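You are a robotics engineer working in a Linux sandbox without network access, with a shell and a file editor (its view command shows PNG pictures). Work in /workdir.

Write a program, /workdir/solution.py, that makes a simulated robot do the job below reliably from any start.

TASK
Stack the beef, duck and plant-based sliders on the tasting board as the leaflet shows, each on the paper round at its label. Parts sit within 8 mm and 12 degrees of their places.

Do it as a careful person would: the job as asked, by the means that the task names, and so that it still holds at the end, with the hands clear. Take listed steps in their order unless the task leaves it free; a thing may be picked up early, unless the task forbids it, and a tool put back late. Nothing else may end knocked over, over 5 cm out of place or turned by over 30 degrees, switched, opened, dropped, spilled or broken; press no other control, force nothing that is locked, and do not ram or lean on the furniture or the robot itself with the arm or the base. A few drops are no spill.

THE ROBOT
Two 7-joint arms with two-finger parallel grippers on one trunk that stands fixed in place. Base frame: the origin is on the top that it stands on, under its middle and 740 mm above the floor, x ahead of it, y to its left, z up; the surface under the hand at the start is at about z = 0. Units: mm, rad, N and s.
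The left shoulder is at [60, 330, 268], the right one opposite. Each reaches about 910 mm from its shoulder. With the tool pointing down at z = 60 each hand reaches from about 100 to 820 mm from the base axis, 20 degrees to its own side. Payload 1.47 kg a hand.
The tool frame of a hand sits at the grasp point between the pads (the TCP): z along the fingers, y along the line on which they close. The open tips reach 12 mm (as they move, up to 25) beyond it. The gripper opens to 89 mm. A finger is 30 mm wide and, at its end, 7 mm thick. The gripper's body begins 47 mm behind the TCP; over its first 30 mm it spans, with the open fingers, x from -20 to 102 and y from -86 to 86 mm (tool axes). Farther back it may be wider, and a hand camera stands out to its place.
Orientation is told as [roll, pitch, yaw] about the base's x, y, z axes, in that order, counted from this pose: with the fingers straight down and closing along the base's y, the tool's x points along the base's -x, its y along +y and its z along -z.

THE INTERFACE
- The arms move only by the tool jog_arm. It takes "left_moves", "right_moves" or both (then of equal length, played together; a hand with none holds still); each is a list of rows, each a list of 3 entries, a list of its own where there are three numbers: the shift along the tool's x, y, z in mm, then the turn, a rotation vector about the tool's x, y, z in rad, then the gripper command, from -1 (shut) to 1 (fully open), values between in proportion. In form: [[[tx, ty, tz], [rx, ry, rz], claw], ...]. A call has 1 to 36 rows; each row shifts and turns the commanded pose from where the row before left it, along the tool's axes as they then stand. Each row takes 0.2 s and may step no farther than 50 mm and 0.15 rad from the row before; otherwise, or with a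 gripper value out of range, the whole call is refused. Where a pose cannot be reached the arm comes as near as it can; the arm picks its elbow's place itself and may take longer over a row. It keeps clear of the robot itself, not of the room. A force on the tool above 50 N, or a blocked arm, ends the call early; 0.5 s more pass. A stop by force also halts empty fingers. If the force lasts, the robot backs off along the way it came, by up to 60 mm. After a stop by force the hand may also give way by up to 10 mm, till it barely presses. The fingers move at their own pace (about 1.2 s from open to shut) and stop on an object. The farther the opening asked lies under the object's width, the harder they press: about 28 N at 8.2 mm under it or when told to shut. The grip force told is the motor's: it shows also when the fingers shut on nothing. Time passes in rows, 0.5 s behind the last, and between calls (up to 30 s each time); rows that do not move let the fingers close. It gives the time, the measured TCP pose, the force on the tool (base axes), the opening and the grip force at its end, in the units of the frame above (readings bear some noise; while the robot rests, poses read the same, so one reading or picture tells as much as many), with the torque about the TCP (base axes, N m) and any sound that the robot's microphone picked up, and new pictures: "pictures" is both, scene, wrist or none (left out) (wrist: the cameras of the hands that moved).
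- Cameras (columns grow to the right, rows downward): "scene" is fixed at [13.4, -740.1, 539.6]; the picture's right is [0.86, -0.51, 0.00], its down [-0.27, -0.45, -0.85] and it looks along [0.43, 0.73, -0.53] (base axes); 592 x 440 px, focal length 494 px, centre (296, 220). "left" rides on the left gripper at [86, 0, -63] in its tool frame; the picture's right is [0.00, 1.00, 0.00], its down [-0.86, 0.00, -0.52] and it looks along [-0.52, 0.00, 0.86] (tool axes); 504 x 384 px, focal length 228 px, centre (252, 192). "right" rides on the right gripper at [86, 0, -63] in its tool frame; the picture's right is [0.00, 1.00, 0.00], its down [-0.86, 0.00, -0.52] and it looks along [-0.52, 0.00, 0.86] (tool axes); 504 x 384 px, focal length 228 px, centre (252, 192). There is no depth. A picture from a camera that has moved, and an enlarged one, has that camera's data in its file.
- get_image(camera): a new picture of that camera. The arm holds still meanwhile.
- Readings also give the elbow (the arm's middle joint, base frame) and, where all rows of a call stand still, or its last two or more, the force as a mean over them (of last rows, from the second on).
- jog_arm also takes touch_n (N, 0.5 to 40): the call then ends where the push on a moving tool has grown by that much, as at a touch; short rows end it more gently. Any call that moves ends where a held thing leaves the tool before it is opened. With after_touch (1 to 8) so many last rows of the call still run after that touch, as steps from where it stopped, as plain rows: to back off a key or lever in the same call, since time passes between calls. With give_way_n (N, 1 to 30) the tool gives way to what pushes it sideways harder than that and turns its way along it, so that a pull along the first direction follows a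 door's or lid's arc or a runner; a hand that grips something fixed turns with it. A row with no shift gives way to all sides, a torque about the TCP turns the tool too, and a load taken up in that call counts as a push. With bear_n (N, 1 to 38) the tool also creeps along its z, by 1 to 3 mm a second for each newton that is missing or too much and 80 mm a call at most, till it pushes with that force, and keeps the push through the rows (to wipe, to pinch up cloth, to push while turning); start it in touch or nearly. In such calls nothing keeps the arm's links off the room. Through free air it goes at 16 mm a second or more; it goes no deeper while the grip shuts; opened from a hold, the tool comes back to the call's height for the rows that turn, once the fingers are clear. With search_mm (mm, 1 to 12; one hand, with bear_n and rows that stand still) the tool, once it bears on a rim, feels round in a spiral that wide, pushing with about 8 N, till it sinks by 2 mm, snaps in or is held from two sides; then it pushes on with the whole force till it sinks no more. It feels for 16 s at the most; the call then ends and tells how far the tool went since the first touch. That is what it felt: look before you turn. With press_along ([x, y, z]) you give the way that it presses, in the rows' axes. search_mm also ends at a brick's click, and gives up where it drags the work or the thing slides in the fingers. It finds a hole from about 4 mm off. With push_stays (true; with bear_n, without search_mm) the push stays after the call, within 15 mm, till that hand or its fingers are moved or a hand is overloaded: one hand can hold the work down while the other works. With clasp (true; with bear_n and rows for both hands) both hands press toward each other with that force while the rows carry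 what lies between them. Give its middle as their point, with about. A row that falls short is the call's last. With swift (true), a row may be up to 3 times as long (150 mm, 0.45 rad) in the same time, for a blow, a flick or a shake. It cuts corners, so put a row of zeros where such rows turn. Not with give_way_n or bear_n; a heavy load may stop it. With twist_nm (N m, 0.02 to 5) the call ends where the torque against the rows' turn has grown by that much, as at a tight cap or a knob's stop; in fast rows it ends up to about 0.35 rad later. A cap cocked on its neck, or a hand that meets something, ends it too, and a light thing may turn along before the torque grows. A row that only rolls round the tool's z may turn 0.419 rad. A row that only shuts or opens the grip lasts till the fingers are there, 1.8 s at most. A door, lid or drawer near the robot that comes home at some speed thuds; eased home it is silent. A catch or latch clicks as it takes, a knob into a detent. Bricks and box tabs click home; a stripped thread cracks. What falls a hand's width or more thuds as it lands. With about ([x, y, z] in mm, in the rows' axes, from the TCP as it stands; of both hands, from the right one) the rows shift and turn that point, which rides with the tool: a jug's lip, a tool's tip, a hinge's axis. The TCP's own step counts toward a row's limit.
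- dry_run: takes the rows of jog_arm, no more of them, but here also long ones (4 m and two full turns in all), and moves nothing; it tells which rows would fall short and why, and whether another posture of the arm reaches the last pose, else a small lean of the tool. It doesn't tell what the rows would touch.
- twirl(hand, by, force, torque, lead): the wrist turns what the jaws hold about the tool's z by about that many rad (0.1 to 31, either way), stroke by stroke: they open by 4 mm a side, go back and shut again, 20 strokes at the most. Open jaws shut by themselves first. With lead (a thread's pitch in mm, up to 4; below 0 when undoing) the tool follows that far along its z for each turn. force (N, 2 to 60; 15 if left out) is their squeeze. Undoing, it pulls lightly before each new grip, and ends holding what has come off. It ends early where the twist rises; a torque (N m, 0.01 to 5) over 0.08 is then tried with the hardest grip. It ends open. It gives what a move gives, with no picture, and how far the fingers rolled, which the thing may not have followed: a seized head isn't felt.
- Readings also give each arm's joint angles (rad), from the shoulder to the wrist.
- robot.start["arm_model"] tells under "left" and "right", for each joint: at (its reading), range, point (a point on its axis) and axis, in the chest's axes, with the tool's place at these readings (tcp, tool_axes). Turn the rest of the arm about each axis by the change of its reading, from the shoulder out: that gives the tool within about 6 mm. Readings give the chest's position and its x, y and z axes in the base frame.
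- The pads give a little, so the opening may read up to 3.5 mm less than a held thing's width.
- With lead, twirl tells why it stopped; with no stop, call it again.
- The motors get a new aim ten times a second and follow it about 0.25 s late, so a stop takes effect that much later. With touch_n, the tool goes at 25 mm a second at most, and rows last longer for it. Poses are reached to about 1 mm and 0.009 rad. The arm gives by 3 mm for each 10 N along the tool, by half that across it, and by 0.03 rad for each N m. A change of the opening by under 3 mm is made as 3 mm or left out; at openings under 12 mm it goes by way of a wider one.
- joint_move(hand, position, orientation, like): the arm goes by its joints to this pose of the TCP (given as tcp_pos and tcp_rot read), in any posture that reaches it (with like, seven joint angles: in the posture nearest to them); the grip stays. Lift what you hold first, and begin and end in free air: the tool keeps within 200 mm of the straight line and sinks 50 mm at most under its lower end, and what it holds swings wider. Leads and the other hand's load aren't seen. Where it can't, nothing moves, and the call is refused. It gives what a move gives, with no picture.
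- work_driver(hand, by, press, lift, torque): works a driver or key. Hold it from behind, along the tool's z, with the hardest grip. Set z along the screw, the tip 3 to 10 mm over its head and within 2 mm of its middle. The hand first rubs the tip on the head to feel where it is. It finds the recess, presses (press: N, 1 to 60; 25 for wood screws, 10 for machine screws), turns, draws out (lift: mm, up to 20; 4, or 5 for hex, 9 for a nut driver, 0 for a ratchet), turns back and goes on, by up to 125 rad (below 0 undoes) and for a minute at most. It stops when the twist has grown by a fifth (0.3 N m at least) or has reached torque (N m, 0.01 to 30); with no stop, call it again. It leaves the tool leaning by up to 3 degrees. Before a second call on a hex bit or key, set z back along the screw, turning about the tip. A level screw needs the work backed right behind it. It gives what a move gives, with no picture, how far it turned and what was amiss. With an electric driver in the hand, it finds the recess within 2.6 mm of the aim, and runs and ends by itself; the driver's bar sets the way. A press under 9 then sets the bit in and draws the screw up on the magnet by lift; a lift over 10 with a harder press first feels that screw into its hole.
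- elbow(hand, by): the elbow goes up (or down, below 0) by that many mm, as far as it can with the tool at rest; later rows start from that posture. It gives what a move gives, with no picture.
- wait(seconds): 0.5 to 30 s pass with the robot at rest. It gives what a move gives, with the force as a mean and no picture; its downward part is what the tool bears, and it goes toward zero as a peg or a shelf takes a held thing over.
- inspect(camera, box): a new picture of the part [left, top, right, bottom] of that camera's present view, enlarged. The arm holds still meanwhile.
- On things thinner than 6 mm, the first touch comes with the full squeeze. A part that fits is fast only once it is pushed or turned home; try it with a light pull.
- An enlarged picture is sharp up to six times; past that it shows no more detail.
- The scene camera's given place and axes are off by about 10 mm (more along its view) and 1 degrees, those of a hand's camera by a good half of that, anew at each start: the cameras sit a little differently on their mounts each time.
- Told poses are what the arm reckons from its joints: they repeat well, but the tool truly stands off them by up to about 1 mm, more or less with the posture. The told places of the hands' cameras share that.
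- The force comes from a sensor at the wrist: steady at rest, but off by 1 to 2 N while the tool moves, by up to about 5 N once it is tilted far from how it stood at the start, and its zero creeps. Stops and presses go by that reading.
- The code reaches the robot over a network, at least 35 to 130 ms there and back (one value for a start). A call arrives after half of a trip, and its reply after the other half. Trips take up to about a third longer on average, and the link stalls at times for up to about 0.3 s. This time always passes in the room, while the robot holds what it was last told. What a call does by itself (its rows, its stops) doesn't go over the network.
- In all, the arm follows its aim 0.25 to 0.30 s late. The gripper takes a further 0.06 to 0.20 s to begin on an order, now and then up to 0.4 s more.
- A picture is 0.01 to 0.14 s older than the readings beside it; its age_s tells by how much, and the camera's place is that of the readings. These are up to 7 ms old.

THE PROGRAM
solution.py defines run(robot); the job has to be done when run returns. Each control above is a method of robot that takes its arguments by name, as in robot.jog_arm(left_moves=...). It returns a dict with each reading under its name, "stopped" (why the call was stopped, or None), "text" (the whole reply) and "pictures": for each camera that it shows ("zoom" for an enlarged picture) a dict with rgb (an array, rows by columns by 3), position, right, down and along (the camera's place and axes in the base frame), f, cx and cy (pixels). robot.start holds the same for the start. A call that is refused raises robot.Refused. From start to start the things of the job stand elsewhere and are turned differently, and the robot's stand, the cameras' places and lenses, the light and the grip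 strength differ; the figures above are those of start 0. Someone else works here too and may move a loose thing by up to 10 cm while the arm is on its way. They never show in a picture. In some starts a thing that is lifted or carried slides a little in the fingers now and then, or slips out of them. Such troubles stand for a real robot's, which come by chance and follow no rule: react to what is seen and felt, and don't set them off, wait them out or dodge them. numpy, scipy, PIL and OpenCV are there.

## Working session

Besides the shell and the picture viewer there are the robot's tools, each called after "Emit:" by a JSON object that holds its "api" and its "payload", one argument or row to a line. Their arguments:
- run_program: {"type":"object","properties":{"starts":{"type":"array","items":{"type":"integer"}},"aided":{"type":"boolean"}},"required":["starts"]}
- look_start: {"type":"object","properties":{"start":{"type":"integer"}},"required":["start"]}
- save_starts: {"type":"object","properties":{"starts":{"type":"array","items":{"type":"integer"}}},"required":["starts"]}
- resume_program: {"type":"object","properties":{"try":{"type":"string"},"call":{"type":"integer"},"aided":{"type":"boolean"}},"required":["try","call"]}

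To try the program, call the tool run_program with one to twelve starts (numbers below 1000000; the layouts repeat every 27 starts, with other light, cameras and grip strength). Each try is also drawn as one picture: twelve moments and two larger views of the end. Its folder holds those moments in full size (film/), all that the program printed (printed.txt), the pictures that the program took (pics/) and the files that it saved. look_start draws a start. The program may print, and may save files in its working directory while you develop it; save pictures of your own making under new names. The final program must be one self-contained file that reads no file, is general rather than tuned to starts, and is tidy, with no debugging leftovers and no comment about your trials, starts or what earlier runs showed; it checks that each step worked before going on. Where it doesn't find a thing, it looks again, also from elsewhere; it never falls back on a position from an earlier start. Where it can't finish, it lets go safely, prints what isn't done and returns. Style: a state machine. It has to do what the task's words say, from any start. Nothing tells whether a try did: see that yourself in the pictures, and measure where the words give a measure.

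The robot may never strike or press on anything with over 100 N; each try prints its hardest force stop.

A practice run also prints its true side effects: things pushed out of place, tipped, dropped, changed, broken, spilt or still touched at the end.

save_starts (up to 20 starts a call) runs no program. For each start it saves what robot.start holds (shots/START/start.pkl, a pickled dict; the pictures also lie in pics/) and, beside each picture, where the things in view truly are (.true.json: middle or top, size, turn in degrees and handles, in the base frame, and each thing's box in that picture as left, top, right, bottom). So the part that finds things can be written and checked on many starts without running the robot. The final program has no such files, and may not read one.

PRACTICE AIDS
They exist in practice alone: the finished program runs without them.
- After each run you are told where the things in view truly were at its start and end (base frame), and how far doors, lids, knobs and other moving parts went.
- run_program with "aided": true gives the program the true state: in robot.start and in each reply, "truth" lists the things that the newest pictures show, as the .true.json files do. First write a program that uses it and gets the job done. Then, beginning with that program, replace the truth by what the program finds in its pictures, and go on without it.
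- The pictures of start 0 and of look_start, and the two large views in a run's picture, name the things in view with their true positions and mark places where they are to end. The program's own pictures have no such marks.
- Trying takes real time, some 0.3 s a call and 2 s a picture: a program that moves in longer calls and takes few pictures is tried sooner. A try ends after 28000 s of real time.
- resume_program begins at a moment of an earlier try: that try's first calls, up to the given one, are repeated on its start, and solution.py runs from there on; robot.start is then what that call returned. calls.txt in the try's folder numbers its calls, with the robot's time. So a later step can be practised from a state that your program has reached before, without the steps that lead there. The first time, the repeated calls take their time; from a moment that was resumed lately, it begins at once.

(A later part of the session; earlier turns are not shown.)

```bash
cd /workdir/dev; cat src/2_vision.py
```

```text
# -------------------------------------------------------------------- vision

# The scores from which a fit counts as the thing itself.
SEEN, SEEN_IN_OUTLINE, BOARD_SEEN = 0.45, 0.58, 0.23


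class Camera:
    """What is learnt of a hand camera: its mounting error and its white."""

    def __init__(self):
        self.mount = np.zeros(6)
        self.white = np.full(3, 150.0)


class View:
    """A picture from a hand camera, with the fingers blanked out."""

    def __init__(self, picture, camera, tcp, tool, opening):
        self.picture, self.camera = picture, camera
        self.hand = tcp, tool, opening
        self.develop()

    def aim(self, mount):
        told = np.array([self.picture[axis] for axis in ("right", "down", "along")]).T
        self.position = np.array(self.picture["position"]) + told @ mount[:3]
        self.axes = told @ Rotation.from_rotvec(mount[3:]).as_matrix()
        self.middle = np.array([self.picture["cx"], self.picture["cy"]]) - 0.5

    def develop(self):
        """Apply the camera's present calibration."""
        self.aim(self.camera.mount)
        smooth = cv2.GaussianBlur(self.picture["rgb"].astype(np.float32), (0, 0), 0.8)
        self.image = (smooth / self.camera.white).astype(np.float32)
        tcp, tool, opening = self.hand
        hidden = np.zeros(smooth.shape[:2], np.uint8)
        for side in (1, -1):
            for piece in (((-.7, 0), (8, 0), (-.7, 45), (20, 45)),
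                          ((-.7, 30), (20, 30), (-.7, 70), (55, 70))):
                corners = np.array([[x, side * (opening / 2 + out), fingertip(opening) - up]
                                    for x in (-15.5, 15.5) for out, up in piece])
                pixels = self.project(tcp + corners @ tool.T).round().astype(np.int32)
                cv2.fillConvexPoly(hidden, cv2.convexHull(pixels), 1)
        self.image[hidden > 0] = np.nan

    def project(self, points):
        local = (points - self.position) @ self.axes
        return local[..., :2] / np.maximum(local[..., 2:], 1.0) * self.picture["f"] + self.middle

    def ground(self, pixels, z):
        """Where the rays through these pixels meet the height z."""
        rays = at_height(pixels - self.middle, self.picture["f"]) @ self.axes.T
        return self.position[:2] + rays[..., :2] * (z - self.position[2]) / rays[..., 2:]

    def colours(self, points):
        """The colours at an array of points, NaN where they are not in view."""
        pixels = np.clip(self.project(points), -9, 9999).astype(np.float32)
        pixels = pixels.reshape(-1, points.shape[-2], 2)
        return cv2.remap(self.image, pixels, None, cv2.INTER_LINEAR,
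                         borderValue=(np.nan,) * 3).reshape(points.shape)


def likeness(colours, surface):
    """From 0 to 1: how well colours fit a surface's own, in any shade or glare."""
    own = np.array(surface.colour, np.float32)
    colours = colours + 0.03
    length = np.linalg.norm(colours, axis=-1)
    tolerance = 0.022 + 0.04 * np.ptp(own) / own.max() + 0.008 / length
    best = np.zeros_like(length)
    for share in (0, .03, .1, .25, .55, 1):
        glare = share * surface.gloss
        lit = (own ** 2.2 + glare * own.max() ** 2.2) ** (1 / 2.2) + 0.03
        cosine = colours @ (lit / np.linalg.norm(lit)) / length
        best = np.maximum(best, np.exp((cosine - 1) / tolerance ** 2) / (1 + glare))
    return best * np.clip(3.2 - length / np.linalg.norm(own), 0, 1)


def outline(kind, sight):
    """Points and normals of the edge of a part's colour, seen along a line of sight."""
    if kind.square:
        points, normals = rectangle(2 * kind.rings[0][0], 10, reach=0.72)
        heights = kind.rings[0][1]
    else:
        normals = circle(40)
        radii, heights = np.array(kind.rings, float).T
        shear = normals @ sight[:2] / max(-sight[2], 1.0)
        outermost = np.argmax(radii + shear[:, None] * heights, axis=1)
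        points, heights = normals * radii[outermost, None], heights[outermost]
    return at_height(points, heights - kind.height / 2), at_height(normals, 0)


def edge_scores(view, edge, surface, states, gap):
    """For each state and point of an edge: is there a step, with that surface inside?"""
    frames = rotations(states).transpose(0, 2, 1)
    points, normals = states[:, None, :3] + edge[0] @ frames, edge[1] @ frames
    gap = np.hypot(gap, 1.2 * np.linalg.norm(states[0, :3] - view.position) / view.picture["f"])
    inner, outer = view.colours(points - gap * normals), view.colours(points + gap * normals)
    step = np.linalg.norm(np.log((inner + 0.03) / (outer + 0.03)), axis=-1)
    scores = step / (step + 0.3)
    if surface:
        scores *= likeness((inner + view.colours(points - (gap + 2) * normals)) / 2, surface)
    return scores


def fit(views, edges, surface, guess, spread, least_seen=0.45):
    """The state near a guess whose edges, one for each view, fit best, and its score.

    Draws states at random and narrows down on the best of them, time after time.
    """
    random = np.random.default_rng(0)
    guess, spread = np.array(guess, float), np.array(spread, float)

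    def score(states, gap):
        scores = np.hstack([edge_scores(view, edge, surface, states, gap)
                            for view, edge in zip(views, edges)])
        seen = np.maximum(np.isfinite(scores).sum(axis=1), least_seen * len(edges[0][0]))
        return np.nansum(scores, axis=1) / seen

    free = np.count_nonzero(spread)
    mean, cloud = guess, np.diag(spread ** 2)
    for gap in np.geomspace(np.clip(spread[:2].max() * 0.7, 1.5, 5), 0.9, 4 + 2 * free):
        states = random.multivariate_normal(mean, cloud, 50 * free)
        stray = (((states - guess) / np.maximum(spread, 1e-3)) ** 2).sum(axis=1)
        best = states[np.argsort(0.002 * stray - score(states, gap))[:7 * free]]
        mean, cloud = best.mean(axis=0), 0.85 * np.cov(best.T) + 0.3 * cloud
    return mean, float(score(mean[None], 1.3)[0])


def outline_in(view, part):
    return outline(part.kind, (part.centre - view.position) @ rotations(part.state[None])[0])


def fit_part(views, guess, shift=5.0, rise=0.0, tilt=0.0):
    """Measure a part, given how far its place, height and tilt may be from a guess."""
    kind = guess.kind
    spread = [shift, shift, rise, tilt, tilt, 0.2 * kind.square]
    edges = [outline_in(view, guess) for view in views]
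    fits = [fit(views, edges, kind.top, guess.state + [0, 0, 0, 0, 0, turn], spread)
            for turn in ((0, -0.52, 0.52) if kind.square else (0,))]
    state, edge_score = max(fits, key=lambda result: result[1])
    radius, height = max(kind.rings, key=lambda ring: ring[0] + ring[1] / 2)
    face = np.vstack([at_height(share * radius * circle(12), height - kind.height / 2)
                      for share in (.25, .5, .75)]) @ rotations(state[None])[0].T + state[:3]
    like = np.hstack([likeness(view.colours(face), kind.top) for view in views])
    face_score = np.nansum(like) / max(np.isfinite(like).sum(), len(face) / 2)
    return Part(kind, state, float(np.sqrt(edge_score * face_score)))


def outline_shows(view, part):
    """Whether a part's outline is where it is expected, even if glare hides its colour."""
    state, score = fit([view], [outline_in(view, part)], None, part.state, [1.5, 1.5, 0, 0, 0, 0])
    return score > SEEN_IN_OUTLINE and distance(state, part.centre) < 2.8


def plan_view(view, z, step):
    """A grid of points on a level around the camera, and the colours there."""
    reach = 1.4 * (view.position[2] - z) + 60
    xs = np.arange(max(view.position[0] - reach, -60), min(view.position[0] + reach, 580), step)
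    ys = np.arange(view.position[1] - reach, view.position[1] + reach, step)
    grid = np.stack(np.meshgrid(xs, ys, indexing="ij"), axis=-1)
    return grid, view.colours(at_height(grid, z))


def ring_mean(values, inner, outer):
    """The mean over a ring around each cell, NaN where little of it is in view."""
    span = np.arange(-int(outer), int(outer) + 1)
    radius = np.hypot(*np.meshgrid(span, span))
    kernel = ((radius >= inner) & (radius <= outer)).astype(np.float32)
    seen = cv2.filter2D(np.isfinite(values).astype(np.float32), -1, kernel)
    total = cv2.filter2D(np.nan_to_num(values).astype(np.float32), -1, kernel)
    return total / np.where(seen > 0.65 * kernel.sum(), seen, np.nan)


def peaks(grid, values, least, apart):
    """The grid points at which values have a peak, the highest first."""
    values = np.nan_to_num(values)
    found = (values > least) & (values == maximum_filter(values, apart))
    return grid[found][np.argsort(-values[found])]


def spot(view, kind, floor):
    """Places at which a view shows a patch of a part's colour and size."""
    step, radius = 3.0, max(kind.rings)[0]
    grid, colours = plan_view(view, floor + min(kind.height, 16), step)
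    like = likeness(colours, kind.top)
    patch = (ring_mean(like, 0, 0.85 * radius / step)
             - ring_mean(like, (radius + 7) / step, (radius + 15) / step))
    return [xy for xy in peaks(grid, patch, 0.3, 11) if xy[0] < LEAFLET_FOOT + 25]


def gather(points, apart):
    """The middles of the clusters that points form."""
    groups = []
    for point in points:
        group = next((group for group in groups if distance(group[0], point) < apart), None)
        if group is None:
            groups.append([point])
        else:
            group.append(point)
    return [np.mean(group, axis=0) for group in groups]


def best_views(views, point, count):
    """The views that show the surroundings of a point whole, the nearest first."""
    around = point + at_height(25 * circle(12), 0)
    whole = [view for view in views if np.isfinite(view.colours(around)).mean() > 0.8]
    return sorted(whole, key=lambda view: np.linalg.norm(view.position - point))[:count]


def find_parts(views, kinds):
    """Those of the listed parts that the views show lying in the pans."""
    fits = []
    for kind in dict.fromkeys(kinds):
        for xy in gather([xy for view in views for xy in spot(view, kind, PAN_FLOOR)], 20):
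            near = best_views(views, at_height(xy, PAN_RIM), 2)
            if near:
                fits.append(fit_part(near, Part.lying(kind, xy, PAN_FLOOR), shift=4))
    parts, wanted = [], list(kinds)
    for part in sorted(fits, key=lambda part: -part.score):
        if part.score > SEEN and part.kind in wanted \
                and all(distance(part.centre, other.centre) > 35 for other in parts):
            parts.append(part)
            wanted.remove(part.kind)
    return parts


def spot_rounds(view):
    """Places at which a view shows a pale disc on wood."""
    step = 3.0
    grid, colours = plan_view(view, BOARD_TOP, step)
    logs = np.log(colours + 0.03)
    contrasts = [(ring_mean(values, 0, 28 / step) - ring_mean(values, 41 / step, 49 / step)) / full
                 for values, full in ((logs.mean(axis=-1), 0.8), (logs[..., 1] - logs[..., 0], 0.2))]
    return list(peaks(grid, np.where(np.minimum(*contrasts) > 0.5, sum(contrasts), 0), 1.2, 15))


def find_board(views):
    """The board, from three paper rounds in a row; which way round it lies is left open."""
    best, board = 25.0, None
    for trio in combinations(gather([xy for view in views for xy in spot_rounds(view)], 30), 3):
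        first, last = max(combinations(trio, 2), key=lambda pair: distance(*pair))
        middle = sum(trio) - first - last
        misfit = abs(distance(first, last) - np.ptp(ROUNDS[:, 0])) / 2 \
            + distance(middle, (first + last) / 2)
        if misfit < best:
            yaw = np.arctan2(*(last - first)[::-1])
            best, board = misfit, Slab(sum(trio) / 3 - turned(ROUNDS[1], yaw), yaw, BOARD_SIZE)
    return board


def round_edge(view, centre):
    """The pixels at which a paper round ends."""
    radii = np.arange(22, 50, 0.25)
    points = at_height(centre + circle(48)[:, None] * radii[:, None], BOARD_TOP)
    fall = -gaussian_filter1d(view.colours(points).mean(axis=-1), 3, axis=1, order=1)
    whole = np.isfinite(fall).all(axis=1)
    points, fall = points[whole], fall[whole]
    steepest = fall.argmax(axis=1)
    clear = (fall.max(axis=1) > 0.01) & (steepest > 2) & (steepest < len(radii) - 3)
    return view.project(points[np.arange(len(points)), steepest][clear])


def calibrate(views, board):
    """Fit the board's place and the cameras' mounts to the edges of the rounds.

    Returns the median misfit and the number of rounds that each camera saw.
    """
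    cameras = list(dict.fromkeys(view.camera for view in views))
    usual = np.tile([6, 6, 6, .008, .008, .008], len(cameras))

    def assume(values):
        board.centre, board.yaw = values[:2], values[2]
        for camera, mount in zip(cameras, values[3:].reshape(-1, 6)):
            camera.mount = mount
        for view in views:
            view.aim(view.camera.mount)

    def misfits(values):
        assume(values)
        centres = board.place(ROUNDS)
        return np.concatenate(
            [np.linalg.norm(view.ground(pixels, BOARD_TOP) - centres[i], axis=1) - ROUND_RADIUS
             for view, i, pixels in edges] + [values[3:] / usual])

    values = np.concatenate([board.centre, [board.yaw]] + [camera.mount for camera in cameras])
    for softness in (3.0, 1.0, 0.5):
        edges = [(view, i, round_edge(view, centre)) for view in views
                 for i, centre in enumerate(board.place(ROUNDS))]
        edges = [edge for edge in edges if len(edge[2]) >= 16]
        values = least_squares(misfits, values, loss="cauchy", f_scale=softness,
                               x_scale=np.r_[1, 1, .01, usual / 6]).x
        misfit = float(np.median(np.abs(misfits(values))))
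    counts = []
    for camera in cameras:
        whites = [np.nanmedian(view.colours(at_height(board.place(ROUNDS[i]) + 25 * circle(24),
                                                      BOARD_TOP)), axis=0)
                  for view, i, _ in edges if view.camera is camera]
        counts.append(len(whites))
        if whites:
            camera.white = camera.white * np.percentile(whites, 70, axis=0)
    for view in views:
        view.develop()
    return misfit, counts


def read_labels(views, board):
    """Turn the board the right way round; returns the slider that each round is for."""
    flipped = Slab(board.place(2 * ROUNDS[1]), board.yaw + np.pi, BOARD_SIZE)
    patch = np.stack(np.meshgrid(np.linspace(-28, 28, 15), np.linspace(-9, 9, 7)), axis=-1)
    readings = []
    for slab in (board, flipped):
        tints = []
        for label in LABELS:
            points = at_height(slab.place(label + patch.reshape(-1, 2)), BOARD_TOP)
            colours = np.vstack([view.colours(points) for view in views])
            tints.append(np.diff(np.log(np.nanmean(colours, axis=0))))
        for names in permutations(SLIDERS):
            wanted = np.diff(np.log([SLIDERS[name][0] for name in names]))
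            readings.append((np.linalg.norm(tints - wanted, axis=1).mean(), names, slab))
    misfit, names, slab = min(readings, key=lambda reading: np.nan_to_num(reading[0], nan=9))
    board.centre, board.yaw = slab.centre, slab.yaw
    return names if misfit < 0.2 else None


def fit_board(views, board, shift):
    """Measure the board by where its wood ends, stacked or not."""
    points, normals = rectangle(np.array(BOARD_SIZE), 12, reach=0.92)
    label_points, label_normals = rectangle(np.array(LABEL_SIZE), 4, reach=0.7)
    points = np.vstack([points] + [label + label_points for label in LABELS]
                       + [centre + ROUND_RADIUS * circle(16) for centre in ROUNDS])
    normals = np.vstack([normals] + [-label_normals] * 3 + [-circle(16)] * 3)
    edge = at_height(points, 0), at_height(normals, 0)
    state, score = fit(views, [edge] * len(views), WOOD, [*board.centre, BOARD_TOP, 0, 0, board.yaw],
                       [shift, shift, 0, 0, 0, shift / 150], least_seen=0.25)
    return Slab(state[:2], state[5], BOARD_SIZE), score


def refind_board(views, board):
    """Measure a board that may have been pushed aside."""
    steps = np.arange(-100, 101, 25)
    guesses = [Slab(board.centre + [x, y], board.yaw, BOARD_SIZE)
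               for x in steps for y in steps if np.hypot(x, y) < 115]
    best, _ = max((fit_board(views, guess, 10) for guess in guesses), key=lambda result: result[1])
    return fit_board(views, best, 3)


def fit_pan(views, parts, size):
    """Measure the pan that these parts lie in."""
    centre, sides, degrees = cv2.minAreaRect(np.float32([part.centre[:2] for part in parts]))
    yaw = np.radians(degrees + 90 * (sides[1] > sides[0]))
    edge = [at_height(values, 0) for values in rectangle(np.array(size) - 3, 10)]
    state, score = fit(views, [edge] * len(views), None, [*centre, PAN_RIM - 2, 0, 0, yaw],
                       [8, 8, 0, 0, 0, 0.06])
    return Slab(state[:2], state[5], size), score
```

```bash
cd /workdir/dev; cat src/3_table.py src/4_arm.py
```

```text
# ---------------------------------------------------------- what is on the table

@dataclass(eq=False)
class Stack:
    """One slider on its paper round."""
    name: str
    board: Slab
    index: int
    built: int = 0

    @property
    def layers(self):
        return SLIDERS[self.name][1]

    @property
    def centre(self):
        return self.board.place(ROUNDS[self.index])

    @property
    def top(self):
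        return BOARD_TOP + sum(kind.height for kind in self.layers[:self.built])

    def part(self, layer):
        """A layer as it should lie."""
        floor = BOARD_TOP + sum(kind.height for kind in self.layers[:layer])
        return Part.lying(self.layers[layer], self.centre, floor, self.board.yaw)

    def holds(self, part, layer, within):
        """Whether a measured part lies where that layer belongs."""
        ideal = self.part(layer)
        askew = abs(wrap(part.yaw - ideal.yaw, np.pi / 2)) * part.kind.square
        return (part.score > SEEN and distance(part.centre, ideal.centre) < within
                and abs(part.bottom - ideal.bottom) < 4 and max(askew, part.tilt) < 0.13)


class Table:
    """The board, the pans, the loose parts and the stacks, as last seen."""

    def __init__(self):
        self.board = None
        self.pans, self.loose, self.stacks = [], [], []

    def placed(self):
        return [stack.part(layer) for stack in self.stacks for layer in range(stack.built)]

    def missing(self):
        """The kinds of the parts whose places are not known."""
        kinds = list(ALL_PARTS)
        for part in self.loose + self.placed():
            kinds.remove(part.kind)
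        return kinds

    def heights(self, xy, margin=0.0, without=None):
        """The height of the tallest thing within a margin of each point."""
        things = [(self.board.outside(xy), BOARD_TOP)] if self.board else []
        for pan in self.pans:
            outside = pan.outside(xy)
            things += [(outside, PAN_FLOOR), (np.maximum(outside, -outside - RIM_WIDTH), PAN_RIM)]
        things += [(np.linalg.norm(xy - part.centre[:2], axis=-1) - part.kind.width / 2, part.top)
                   for part in self.loose + self.placed() if part is not without]
        heights = np.zeros(np.shape(xy)[:-1])
        for outside, top in things:
            heights = np.maximum(heights, np.where(outside < margin, top, 0))
        return heights

    def lowest(self, poses, hand, margin, without=None):
        """For each pose, the height of the TCP at which the hand would touch something."""
        offsets = hand @ tool_axes(poses).transpose(0, 2, 1)
        below = self.heights(poses[:, None, :2] + offsets[..., :2], margin, without)
        return (below - offsets[..., 2]).max(axis=1)

    def knows(self, views, part, without=None):
        """Whether what was taken for a part is rather one that is on record already."""
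        tops = [stack.part(stack.built - 1) for stack in self.stacks if stack.built]
        return any(fit_part(views, other, shift=3).score > part.score - 0.08
                   for other in self.loose + tops
                   if other is not without and distance(part.centre, other.centre) < 25)

    def levels_under(self, part, without=None):
        return self.heights(part.centre[:2] + np.vstack(
            [share * part.kind.width * circle(16) for share in (0.2, 0.42)]), without=without)

    def follow(self, view, part):
        """Measure a loose part anew, also where it has been pushed aside; False if unseen."""
        found = fit_part([view], part, shift=4)
        if found.score < SEEN + 0.1:
            floors = [(xy, float(self.heights(xy, without=part)))
                      for xy in spot(view, part.kind, part.bottom) if distance(xy, part.centre) < 130]
            others = [fit_part([view], Part.lying(part.kind, xy, floor)) for xy, floor in floors
                      if floor < PAN_RIM]
            found = max([found] + [other for other in others if other.score > SEEN
                                   and not self.knows([view], other, part)],
                        key=lambda other: other.score)
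        if found.score < SEEN:
            return outline_shows(view, part)
        part.state, part.score = found.state, found.score
        return True

    def measure(self, views, guess, shift):
        """Measure a part that may lie at any height and tilt."""
        free = fit_part(views, guess, shift, rise=shift, tilt=0.3)
        free = fit_part(views, free, shift=2, rise=2, tilt=0.1)
        levels = self.levels_under(free)
        even = np.ptp(levels) < 1
        if abs(free.bottom - levels.max()) < (6 if even else 3) and (even or free.tilt < 0.12):
            return fit_part(views, Part.lying(free.kind, free.centre, levels.max(), free.yaw), 3)
        return free

    def strays(self, views, kind):
        """Parts of a kind that the views show and that are not on record, the best first."""
        found = []
        for floor in {PAN_FLOOR, BOARD_TOP + 4} | {stack.top for stack in self.stacks}:
            for xy in gather([xy for view in views for xy in spot(view, kind, floor)], 20):
                near = best_views(views, at_height(xy, floor + kind.height), 3)
                if near and self.heights(xy, kind.width / 2) > floor - 10:
                    part = self.measure(near, Part.lying(kind, xy, floor), shift=7)
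                    if part.score > SEEN - 0.1 and not self.knows(near, part):
                        found.append(part)
        return sorted(found, key=lambda part: -part.score)


# ------------------------------------------------------------------ the arms

FULL_OPENING = 89.0
WRIST_LENGTH = 247.0          # from the TCP up the tool's axis to the wrist
WRIST_REACH = (200.0, 698.0)  # of the wrist from the arm's own column
WRIST_TURN = 2.35             # of the hand, either way, from facing that column
COLUMN_RADIUS = 75.0
TIP_CLEARANCE = 1.9           # of the fingertips over what a gripped part lies on


class Pose(NamedTuple):
    """A place of the TCP.  The fingers lean toward the yaw; the camera is on the other side."""
    x: float
    y: float
    z: float
    yaw: float
    lean: float = 0.0


def tool_axes(poses):
    poses = np.asarray(poses, float)
    angles = np.stack([0 * poses[..., 4], -poses[..., 4], poses[..., 3]], axis=-1)
    return Rotation.from_euler("xyz", angles).as_matrix() * [-1, 1, -1]


def hand_points(opening):
    """Points on the underside of the hand, in the tool's axes."""
    fingers = [(x, side * (opening / 2 + out), fingertip(opening) - up)
               for side in (1, -1) for x in np.linspace(-15, 15, 5)
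               for out, up in ((0, 0), (7, 0), (11, 15), (16, 30), (22, 45), (40, 58))]
    body = [(x, y, -47) for x in (-20, 20) for y in np.linspace(-86, 86, 7)]
    camera = [(x, y, -47) for x in (50, 76, 102) for y in (-45, 0, 45)]
    return np.array(fingers + body + camera)


def tip_drop(opening, lean):
    """How far the lowest corner of a fingertip is below the TCP."""
    return fingertip(opening) * np.cos(lean) + 15 * np.abs(np.sin(lean))


def poses_around(xy, level, yaw, lean, opening):
    """Poses with the pads on either side of a point and the fingertips down to a level."""
    yaw, lean = np.broadcast_arrays(yaw, lean)
    back = fingertip(opening) * np.sin(lean) - np.clip(40 * lean, -6, 6)
    position = at_height(xy[:2] - heading(yaw) * back[..., None], level + tip_drop(opening, lean))
    return np.concatenate([position, yaw[..., None], lean[..., None]], axis=-1)


def past_leaflet(poses, hand):
    """How far the hand may reach into the leaflet at each pose."""
    points = poses[:, None, :3] + hand @ tool_axes(poses).transpose(0, 2, 1)
    return (points[..., 0] - LEAFLET_FOOT - LEAFLET_SLOPE * points[..., 2]).max(axis=1)


class Arm:
    def __init__(self, robot, side):
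        self.robot, self.side = robot, side
        self.sign = 1 if side == "left" else -1
        self.column = np.array(robot.start["arm_model"][side]["point"][0][:2])
        self.camera = Camera()
        self.reply = robot.start
        self.opening = FULL_OPENING
        self.parked = False

    def read(self, name):
        return self.reply[f"{self.side}_{name}"]

    @property
    def position(self):
        return np.array(self.read("tcp_pos"))

    @property
    def axes(self):
        return Rotation.from_euler("xyz", self.read("tcp_rot")).as_matrix() * [-1, 1, -1]

    @property
    def pose(self):
        """The measured pose, its yaw counted as the wrist is wound."""
        _, pitch, yaw = self.read("tcp_rot")
        wound = self.bearing(self.position) + np.pi + self.sign * self.read("joint angles")[6]
        return Pose(*self.position, wound + wrap(yaw - wound), -pitch)

    def bearing(self, xy):
        return np.arctan2(xy[..., 1] - self.column[1], xy[..., 0] - self.column[0])

    def unwound(self, xy, yaw):
        """The same yaw, counted so that the wrist can turn to it at that place."""
        middle = self.bearing(xy) + np.pi
        return middle + wrap(yaw - middle)

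    def wrists(self, poses):
        """Where the wrist is at each pose, from the arm's column."""
        return poses[:, :2] - WRIST_LENGTH * tool_axes(poses)[:, :2, 2] - self.column

    def within_reach(self, poses):
        """The nearest poses that are neither too close to the column nor too far from it."""
        wrists = self.wrists(poses)
        radii = np.linalg.norm(wrists, axis=1, keepdims=True)
        return np.c_[poses[:, :2] + wrists * (np.clip(radii, *WRIST_REACH) / radii - 1), poses[:, 2:]]

    def rows(self, path, step, turn):
        """Rows that lead from the measured pose through a path."""
        rows, last, frame = [], np.array(self.pose), self.axes
        claw = 2 * self.opening / FULL_OPENING - 1
        for goal in np.array(path, float):
            change = goal - last
            count = int(max(np.linalg.norm(change[:3]) / step, np.linalg.norm(change[3:]) / turn)) + 1
            for i in range(1, count + 1):
                after = tool_axes(last + change * i / count)
                rows.append([(change[:3] @ frame / count).tolist(),
                             Rotation.from_matrix(frame.T @ after).as_rotvec().tolist(), claw])
                frame = after
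            last = goal
        return rows

    def jog(self, rows, **options):
        self.reply = self.robot.jog_arm(**{f"{self.side}_moves": rows}, **options)

    def move(self, path, step=45.0, **options):
        """Follow a path; True if the hand has got to its end."""
        self.parked = False
        rows = self.rows(path, step, 0.135)
        for first in range(0, len(rows), 36):
            self.jog(rows[first:first + 36], **options)
            if self.reply["stopped"]:
                return False
        if 1.9 < self.off(path[-1]) < 8 and not options:
            self.jog(self.rows(path[-1:], step, 0.135))
        return self.off(path[-1]) < 3

    def off(self, pose):
        return float(np.linalg.norm(np.subtract(self.pose, pose) * [1, 1, 1, 40, 40]))

    def rise_to(self, z, step=20.0):
        return self.move([self.pose._replace(z=z)], step)

    def reaches(self, path):
        """Whether the arm could follow a path from where it is."""
        length = np.cumsum(np.linalg.norm(np.diff(path, axis=0) * [1, 1, 2, 120, 120], axis=1))
        marks = np.unique(np.searchsorted(length, np.linspace(0, length[-1], 26))) + 1
        try:
            rows = self.rows(path[np.minimum(marks, len(path) - 1)], 400, 1.2)
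            return "short" not in self.robot.dry_run(**{f"{self.side}_moves": rows})["text"]
        except self.robot.Refused:
            return False

    @property
    def twisted(self):
        joints = self.read("joint angles")
        return max(abs(joints[2]), abs(joints[4])) > 0.5

    def straighten(self):
        """Bring the elbow back over the line to the hand, the hand staying in free air."""
        pose, joints = self.pose, self.read("joint angles")
        bearing = self.bearing(self.position)
        like = [-self.sign * bearing, joints[1], 0, joints[3], 0, joints[5],
                self.sign * wrap(pose.yaw - bearing - np.pi)]
        try:
            self.reply = self.robot.joint_move(hand=self.side, position=self.read("tcp_pos"),
                                               orientation=self.read("tcp_rot"),
                                               like=[float(angle) for angle in like])
        except self.robot.Refused:
            self.reply = self.robot.elbow(hand=self.side, by=100)

    def open_to(self, opening):
        """Set the fingers; as they overshoot in small steps, those go by way of a wider opening."""
        if opening == self.opening:
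            return
        detour = [max(opening, self.opening) + 5.5] if abs(opening - self.opening) < 4.5 else []
        for self.opening in detour + [opening]:
            self.jog([[[0, 0, 0], [0, 0, 0], 2 * self.opening / FULL_OPENING - 1]])
            for _ in range(4):
                if abs(self.read("grip_width") - self.opening) > 3:
                    self.pause()

    def pause(self):
        self.reply = self.robot.wait(seconds=0.5)

    def grip_force(self):
        """The mean grip force, once the fingers have come to rest."""
        readings = []
        for _ in range(10):
            self.pause()
            readings = readings[-2:] + [(self.read("grip_width"), self.read("finger_force"))]
            if len(readings) == 3 and (np.ptp(readings, axis=0) < (0.7, 1.6)).all():
                break
        return float(np.mean(readings, axis=0)[1])

    def look(self):
        picture = self.robot.get_image(camera=self.side)["pictures"][self.side]
        return View(picture, self.camera, self.position, self.axes, self.read("grip_width"))


# ------------------------------------------------------------------ planning

class Plan(NamedTuple):
    """How the hand is turned to take a part and to set it down."""
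    opening: float
    pick_yaw: float
    pick_lean: float
    put_yaw: float
    put_lean: float


def route(table, arm, start, goal, hand, clearance, stride, via=(), without=None):
    """A path that rises from a pose, keeps clear of all things and sinks to another."""
    start, goal = np.array(start), np.array(goal)
    corners = np.array([start[:2], *via, goal[:2]])
    along = np.r_[0, np.cumsum(np.linalg.norm(np.diff(corners, axis=0), axis=1) + 1e-6)]
    count = int(max(along[-1] / stride, np.linalg.norm((goal - start)[3:]) / 0.12)) + 2
    shares = np.linspace(0, 1, count)
    path = start + shares[:, None] * (goal - start)
    path[:, :2] = np.transpose([np.interp(shares * along[-1], along, axis) for axis in corners.T])

    def clear_heights():
        need = table.lowest(path, hand, stride, without) + clearance
        apart = np.abs(np.arange(count)[:, None] - np.arange(count))
        return (maximum_filter1d(need, 3) - 0.7 * stride * apart).max(axis=1)

    line = path[:, 2].copy() if clearance > 20 else min(start[2], goal[2])
    path[:, 2] = np.maximum(line, clear_heights())
    past = past_leaflet(path, hand)
    path[:, 0] -= np.maximum(past - max(past[0], past[-1], 0), 0)
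    path[1:-1] = arm.within_reach(path)[1:-1]
    path[:, 2] = np.maximum(line, clear_heights())
    return np.vstack([path, goal])


def carry_route(table, arm, start, goal, hand, stack, without=None):
    """The low way to a stack: straight, or else alongside the other stacks."""
    ways = [()]
    for side in (85, -85):
        beside = list(table.board.place(ROUNDS + [0, side]))
        ways += [(beside[stack.index],)] + [(point, beside[stack.index]) for point in beside]

    def effort(path):
        strides = np.linalg.norm(np.diff(path[:, :2], axis=0), axis=1)
        return strides @ (1 + np.maximum(path[1:, 2] - BOARD_TOP - 40, 0) / 6)

    return min((route(table, arm, start, goal, hand, 13, 16, via, without) for via in ways),
               key=effort)


def awkwardness(table, arm, poses, opening, part, without):
    """How bad each pose is for holding a part; infinite where it won't do."""
    hand = hand_points(opening)
    turn = wrap(poses[:, 3] - arm.bearing(poses) - np.pi)
    points = poses[:, None, :2] + (hand @ tool_axes(poses).transpose(0, 2, 1))[..., :2]
    to_columns = np.hypot(points[..., 0] - arm.column[0],
                          np.abs(points[..., 1]) - abs(arm.column[1])).min(axis=1)
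    blocked, close, near = (np.maximum(table.lowest(poses, hand, margin, without) - poses[:, 2], 0)
                            for margin in (1, 3.5, 7))
    cost = (0.1 * turn ** 2 + 25 * poses[:, 4] ** 2 + 2 * blocked
            + 0.4 * np.minimum(close, 8) + 0.1 * np.minimum(near, 8)
            + (np.maximum(past_leaflet(poses, hand) + 10, 0) / 20) ** 2
            + (np.maximum(COLUMN_RADIUS + 50 - to_columns, 0) / 25) ** 2)
    possible = ((np.abs(turn) < WRIST_TURN) & (to_columns > COLUMN_RADIUS)
                & (np.linalg.norm(arm.within_reach(poses) - poses, axis=1) < 0.1)
                & (blocked < part.kind.height + 6))
    return np.where(possible, cost, np.inf)


def plans(table, arm, part, stack, shunned):
    """Distinct ways to bring a part to a stack, the best first."""
    kind, lean_step, yaw_step = part.kind, np.radians(4), np.radians(6)
    leans, yaws = np.arange(-7, 8) * lean_step, np.arange(60) * yaw_step

    def costs(xy, floor, opening, without):
        poses = poses_around(xy, floor + TIP_CLEARANCE, yaws, leans[:, None], opening)
        return awkwardness(table, arm, poses.reshape(-1, 5), opening, part, without) \
            .reshape(len(leans), len(yaws))

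    # The fingers close along a tilted part's level axis, and the lean then takes the tilt out.
    dip = np.cross(at_height(heading(yaws), 0), [*part.state[3:5], 0])[:, 2]
    bias = 60 * (heading(yaws) @ part.state[3:5]) ** 2
    bias += 2 * kind.square * wrap(yaws - part.yaw, np.pi / 2) ** 2
    for yaw in shunned:
        bias += 12 * np.exp(-(wrap(yaws - yaw, np.pi) / 0.45) ** 2)
    put_leans = np.clip(np.arange(len(leans))[:, None] + np.round(dip / lean_step).astype(int),
                        0, len(leans) - 1)
    pick_yaws, put_yaws = arm.unwound(part.centre, yaws), arm.unwound(stack.centre, yaws)
    turns = put_yaws - pick_yaws[:, None]
    askew = wrap(turns + part.yaw - table.board.yaw, np.pi / 2) * kind.square
    carrying = 0.05 * turns ** 2 + np.where(np.abs(askew) > 0.51 * yaw_step, np.inf, 0)
    putting = costs(stack.centre, stack.top, kind.width + 10, part)[put_leans] + carrying
    openings = (kind.width + 12, kind.width + 7)
    total = np.array([putting + (costs(part.centre, part.bottom, opening, part) + bias + extra)[..., None]
                      for opening, extra in zip(openings, (0, 1))])
    while np.isfinite(total.min()):
        gap, lean, pick, put = np.unravel_index(total.argmin(), total.shape)
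        yield Plan(openings[gap], pick_yaws[pick], leans[lean],
                   put_yaws[put] - askew[pick, put], leans[put_leans[lean, pick]])
        alike = np.hypot((pick_yaws - pick_yaws[pick])[:, None], put_yaws - put_yaws[put]) < 0.7
        total[:, max(lean - 1, 0):lean + 2, alike] = np.inf
        total[:, :, alike] += 0.5
```

```bash
cd /workdir/dev; cat wrap.py; cat x_drop.py; cat seg.sh build.sh vt.py ed.py; ls /workdir/runs | tail -30
```

```text
# ======================= development harness (not part of the solution) =======================
import pickle as _pk, traceback as _tb, time as _time
np.set_printoptions(precision=1, suppress=True, linewidth=200)
_OUT = open('out.txt', 'w'); _LOG = []; _BRIEF = []
_KN = {'slider bun heel':HEEL,'sesame slider crown':CROWN,'cheddar beef patty':BEEF,'white cheese duck patty':DUCK,'plain plant-based patty':PLANT,'tomato slice':TOMATO,'red onion slice':ONION,'pickle slice':PICKLE}
def _p(*a): print(*a, file=_OUT, flush=True)
class _Proxy:
    def __init__(s, r): s.r = r; s.start = r.start; s.Refused = r.Refused; s.job = None; s.clock = 0; s.truth = None; s.n = 0; s.hook = None
    def __getattr__(s, name):
        def call(**k):
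            if s.hook and name == 'jog_arm':
                rep = s.hook(s, k)
                if rep: return rep
            return s.do(name, **k)
        return call
    def do(s, name, **k):
        s.n += 1
        try: rep = getattr(s.r, name)(**k)
        except s.Refused as e: _p('   #%d REFUSED' % s.n, name, e); raise
        side = k.get('hand') or ('left' if 'left_moves' in k else 'right' if 'right_moves' in k else s.job.arm.side)
        if name == 'dry_run':
            if 'short' in rep['text']: _p('   #%d dry' % s.n, rep['text'][:200].replace('\n', ' '))
            return rep
        if name == 'get_image':
            a = [a for a in s.job.arms if a.side == k['camera']][0]; s.truth = rep.get('truth')
            _LOG.append(dict(tag=s.state, n=s.n, side=a.side, pos=a.position, axes=a.axes, width=a.read('grip_width'), truth=s.truth, mount=a.camera.mount, white=a.camera.white, kind=s.job.part and s.job.part.kind.name, cam={x: v for x, v in rep['pictures'][a.side].items() if x != 'rgb'}))
            _p('   #%d look %d' % (s.n, len(_LOG) - 1)); return rep
        s.clock = rep['clock']
        extra = [l for l in rep['text'].split('\n') if 'sound' in l or 'short' in l]
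        _p('   #%d %s %s%s' % (s.n, name[:5], side[0], len(k.get(side + '_moves', [])) or ''), np.array(rep[side + '_tcp_pos']), 'rot', np.round(rep[side + '_tcp_rot'], 2).tolist(), 'w %.1f ff %.1f' % (rep[side + '_grip_width'], rep[side + '_finger_force']), 'F', np.array(rep[side + '_contact_force']), 'j', np.array(rep[side + '_joint angles']), (rep['stopped'] or '')[:70], *[e[:120] for e in extra])
        return rep
_fit_part = fit_part
def fit_part(views, guess, shift=5.0, rise=0.0, tilt=0.0):
    p = _fit_part(views, guess, shift, rise, tilt)
    px = _STATE.get('px')
    if px and px.state not in ('calibrate', 'search'):
        ts = [t for t in (px.truth or []) if _KN.get(t['name']) is p.kind]
        t = min(ts, key=lambda t: np.linalg.norm(t['centre'] - p.centre), default=None)
        _p('      fit', p.kind.name, p.centre, 'tilt %.0f yaw %.0f score %.2f' % (np.degrees(p.tilt), np.degrees(wrap(p.yaw, np.pi / 2)), p.score), 'moved', p.centre - guess.centre, *(('err', p.centre - t['centre'], 'ttilt', t['tilt']) if t else ()))
    return p
_fit_board = fit_board
def fit_board(views, board, shift):
    b, sc = _fit_board(views, board, shift)
    if shift < 5: _p('      board', b.centre - board.centre, 'yaw %.1f score %.2f' % (np.degrees(b.yaw - board.yaw), sc))
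    return b, sc
_strays, _measure = Table.strays, Table.measure
def _err(p):
    ts = [t for t in (_STATE['px'].truth or []) if _KN.get(t['name']) is p.kind]
    t = min(ts, key=lambda t: np.linalg.norm(t['centre'] - p.centre), default=None)
    return '%s tilt %.0f score %.2f' % (p.centre, np.degrees(p.tilt), p.score) + (' err %s ttilt %s' % (p.centre - t['centre'], t['tilt']) if t else '')
def _st(s, views, kind):
    r = _strays(s, views, kind)
    for p in r[:3]: _p('      stray', kind.name, _err(p))
    return r
def _me(s, views, guess, shift):
    p = _measure(s, views, guess, shift)
    if shift < 7: _p('      measured', _err(p))
    return p
Table.strays, Table.measure = _st, _me
_gf = Arm.grip_force
def _g(s):
    f = _gf(s); j = _STATE['px'].job
    _p('      GRIP', _STATE['px'].state, j.part and j.part.kind.name.replace(' ', '_'), '%.1f %.1f %.1f' % (j.part.kind.width - s.opening if j.part else 0, s.read('grip_width'), f))
    return f
Arm.grip_force = _g
_STATE = {}
def run(robot):
    px = _Proxy(robot); job = Job(px); px.job = job; px.state = ''; _STATE['px'] = px
    def wrapstate(name):
        f = getattr(job, name)
        def g():
            px.state = name
            _p('== %s t=%.0f' % (name, px.clock), job.stack and (job.stack.name, job.stack.built), job.part and job.part.kind.name)
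            if name == 'grasp': _p('   plan', np.round(job.plan, 2).tolist())
            r = f()
            normal = dict(survey='CALIBRATE', calibrate='CHOOSE', approach='GRASP', grasp='CARRY', carry='SET_DOWN', set_down='CHECK', check='CHOOSE', review='DONE').get(name)
            if name == 'calibrate':
                _p('   parts', [(p.kind.name[:6], p.centre[:2].round().tolist(), round(p.score, 2)) for p in job.table.loose], [a.camera.mount * [1, 1, 1, 100, 100, 100] for a in job.arms], job.table.board, job.table.pans)
                if job.table.missing(): _BRIEF.append('unseen ' + str([k.name for k in job.table.missing()]))
            if name == 'search' or normal and r.name != normal or name == 'check' and job.trail:
                if r.name != 'REVIEW' and (name != 'review' or job.stack): _BRIEF.append('%s(%s%s #%d)' % (name, job.stack.name if job.stack else '', job.stack.built if job.stack else '', px.n))
            return r
        setattr(job, name, g)
    for st in State:
        if st.name not in ('DONE', 'STUCK'): wrapstate(st.name.lower())
    if 'inject' in globals(): inject(px, job)
    t0 = _time.process_time()
    try: job.run()
    except Exception: _p(_tb.format_exc()); print(_tb.format_exc()[-700:])
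    finally: _pk.dump(_LOG, open('log.pkl', 'wb'))
    print('t=%.0f calls=%d cpu=%.0f' % (px.clock, px.n, _time.process_time() - t0), *_BRIEF)
def inject(px, job):
    rng = np.random.default_rng(int(abs(px.start['left_tcp_pos'][0]) * 10) + SEED); done = set()
    def hook(px, k):
        key = [x for x in k if x.endswith('_moves')][0]; rows = k[key]
        if px.state != 'carry' or len(rows) < 8: return
        task = (job.stack.name, job.stack.built)
        if task in done: return
        done.add(task)
        if rng.random() > RATE: return
        i = int(rng.integers(0, len(rows) - 2)); wide = 2 * (job.part.kind.width + 6) / 89 - 1
        k = dict(k); k[key] = [[r[0], r[1], wide if i <= n < i + 3 else r[2]] for n, r in enumerate(rows)] + [[[0, 0, 0], [0, 0, 0], rows[0][2]]]
        k[key] = k[key][:36]
        kind = job.part.kind
        rep = px.do('jog_arm', **k)
        _BRIEF.append('\n DROP %s%d %d/%d' % (*task, i, len(rows)))
        return rep
    px.hook = hook
    _meas = Table.measure
    def m(s, views, guess, shift):
        p = _meas(s, views, guess, shift)
        if shift < 7: _BRIEF.append('[' + _err(p) + ']')
        return p
    Table.measure = m
SEED, RATE = 0, 0.45
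#!/bin/bash
# seg.sh run from to  : log lines between call numbers
f=$(ls -d /workdir/runs/$1* | head -1)/out.txt
awk -v a=$2 -v b=$3 '/^   #/{n=substr($1,2)+0} n>=a&&n<=b' $f | sed -E 's/ j \[[^]]*\]//; s/ +/ /g' | cut -c1-${4:-170}
#!/bin/bash
# build.sh [dev [extra.py]]
cd /workdir
cat dev/src/*.py > solution.py
[ "$1" = dev ] && cat dev/wrap.py $2 >> solution.py
python3 -c "import solution" && wc -l solution.py; rm -rf __pycache__
import sys,types,time; sys.path.insert(0,'/workdir/dev')
from data import *
src=''.join(open(f).read() for f in sorted(glob.glob('/workdir/dev/src/[12]_*.py')))
exec(compile(src,'sol','exec'))
np.set_printoptions(precision=1,suppress=True,linewidth=200)
RUNS=sorted(glob.glob('/workdir/runs/013_*'))+['/workdir/runs/012_start0']
KN={'slider bun heel':HEEL,'sesame slider crown':CROWN,'cheddar beef patty':BEEF,'white cheese duck patty':DUCK,'plain plant-based patty':PLANT,'tomato slice':TOMATO,'red onion slice':ONION,'pickle slice':PICKLE}
SH=dict(heel=HEEL,crown=CROWN,cheddar=BEEF,duck=DUCK,plant=PLANT,tomato=TOMATO,onion=ONION,pickle=PICKLE)
def mkview(l,cams): return View(dict(l['cam'],rgb=rgb(l)),cams[l['side']],l['pos'],l['axes'],l['width'])
def setup(run,verbose=False):
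    L=load(run); cams=dict(left=Camera(),right=Camera())
    V=[mkview(l,cams) for l in L[:12]]; t0=time.time()
    b=find_board([v for v,l in zip(V,L) if l['tag']=='survey'])
    tb=[t for l in L[:12] for t in l['truth'] if t['name']=='tasting board'][0]
    r=calibrate(V,b); names=read_labels(V,b)
    if verbose: print(run[-7:],r,names,b.centre-tb['centre'][:2],'%.1f'%np.degrees(wrap(b.yaw-np.radians(tb['yaw']))),cams['left'].white,'%.1fs'%(time.time()-t0),[len(spot_rounds(v)) for v in V],'fit',[(np.round(f.centre-b.centre,1),round(s,2)) for f,s in [fit_board(V,b,3)]])
    return L,cams,V,b
if __name__=='__main__':
    out={}
    for run in RUNS:
        L,cams,V,b=setup(run,True); out[run]=({k:(c.mount,c.white) for k,c in cams.items()},(b.centre,b.yaw))
    pickle.dump(out,open('/workdir/dev/cal2.pkl','wb'))
def quick(run):
    c,b=pickle.load(open('/workdir/dev/cal2.pkl','rb'))[run]; cams={}
    for k in c: cams[k]=Camera(); cams[k].mount,cams[k].white=c[k]
    return load(run),cams,Slab(*b,BOARD_SIZE)
def draw(v,parts,size=240,zoom=None,centre=None,mode='rgb',kind=None):
    c=v.project(parts[0][0].centre if centre is None else centre); d=np.linalg.norm((parts[0][0].centre if centre is None else centre)-v.position)
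    z=zoom or size/(95*228/d)
    M=np.array([[z,0,size/2-z*c[0]],[0,z,size/2-z*c[1]]])
    im=cv2.warpAffine(np.nan_to_num(v.image),M,(size,size))
    if mode=='like': im=np.repeat(likeness(im,parts[0][0].kind.top)[...,None],3,2)
    else: im=np.clip(im*1.3,0,1)**.7
    im=(im*255).astype(np.uint8).copy()
    for p,col in parts:
        R=rotations(p.state[None])[0]; e=outline(p.kind,(p.centre-v.position)@R)
        for q in v.project(p.centre+e[0]@R.T)@M[:,:2].T+M[:,2]: cv2.circle(im,tuple(int(round(x)) for x in q),1,col,-1)
    return im
def truepart(l,k):
    ts=[t for t in l['truth'] if KN.get(t['name']) is k]
    if not ts: return None
    t=min(ts,key=lambda t:np.linalg.norm(np.array(t['centre'])-l['pos']))
    if np.linalg.norm((np.array(t['centre'])-l['pos'])[:2])>40 or t['tilt']>6: return None
    return Part.lying(k,t['centre'],t['foot_top_z'][0],np.radians(t['yaw']))
def lv(l):
    c=Camera(); c.mount,c.white=l['mount'],l['white']
    return View(dict(l['cam'],rgb=rgb(l)),c,l['pos'],l['axes'],l['width'])
def tpart(l,k,near=None):
    ts=[t for t in l['truth'] if KN.get(t['name']) is k]
    t=min(ts,key=lambda t:np.linalg.norm(np.array(t['centre'])-(l['pos'] if near is None else near)))
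    return Part(k,np.r_[t['centre'],0,0,np.radians(t['yaw'])])
F=dict(F='src/1_facts.py',V='src/2_vision.py',T='src/3_table.py',A='src/4_arm.py',J='src/5_job.py',W='wrap.py')
def sub(k,a,b,n=1):
    f='/workdir/dev/'+F[k]; s=open(f).read(); assert a in s,(f,a); open(f,'w').write(s.replace(a,b,n))
def between(k,a,b,new):
    f='/workdir/dev/'+F[k]; s=open(f).read(); i=s.index(a); j=s.index(b,i+1) if b else len(s); open(f,'w').write(s[:i]+new+s[j:])
013_start9
014_start0
015_start0
016_start16
016_start2
016_start21
016_start39
016_start4
016_start5
017_start16
018_start5
019_start0
019_start21
020_start1
020_start2
020_start3
020_start4
020_start6
020_start7
020_start8
020_start9
021_start10
021_start11
021_start12
021_start13
022_start2
023_start2
024_start14
024_start15
024_start17
```

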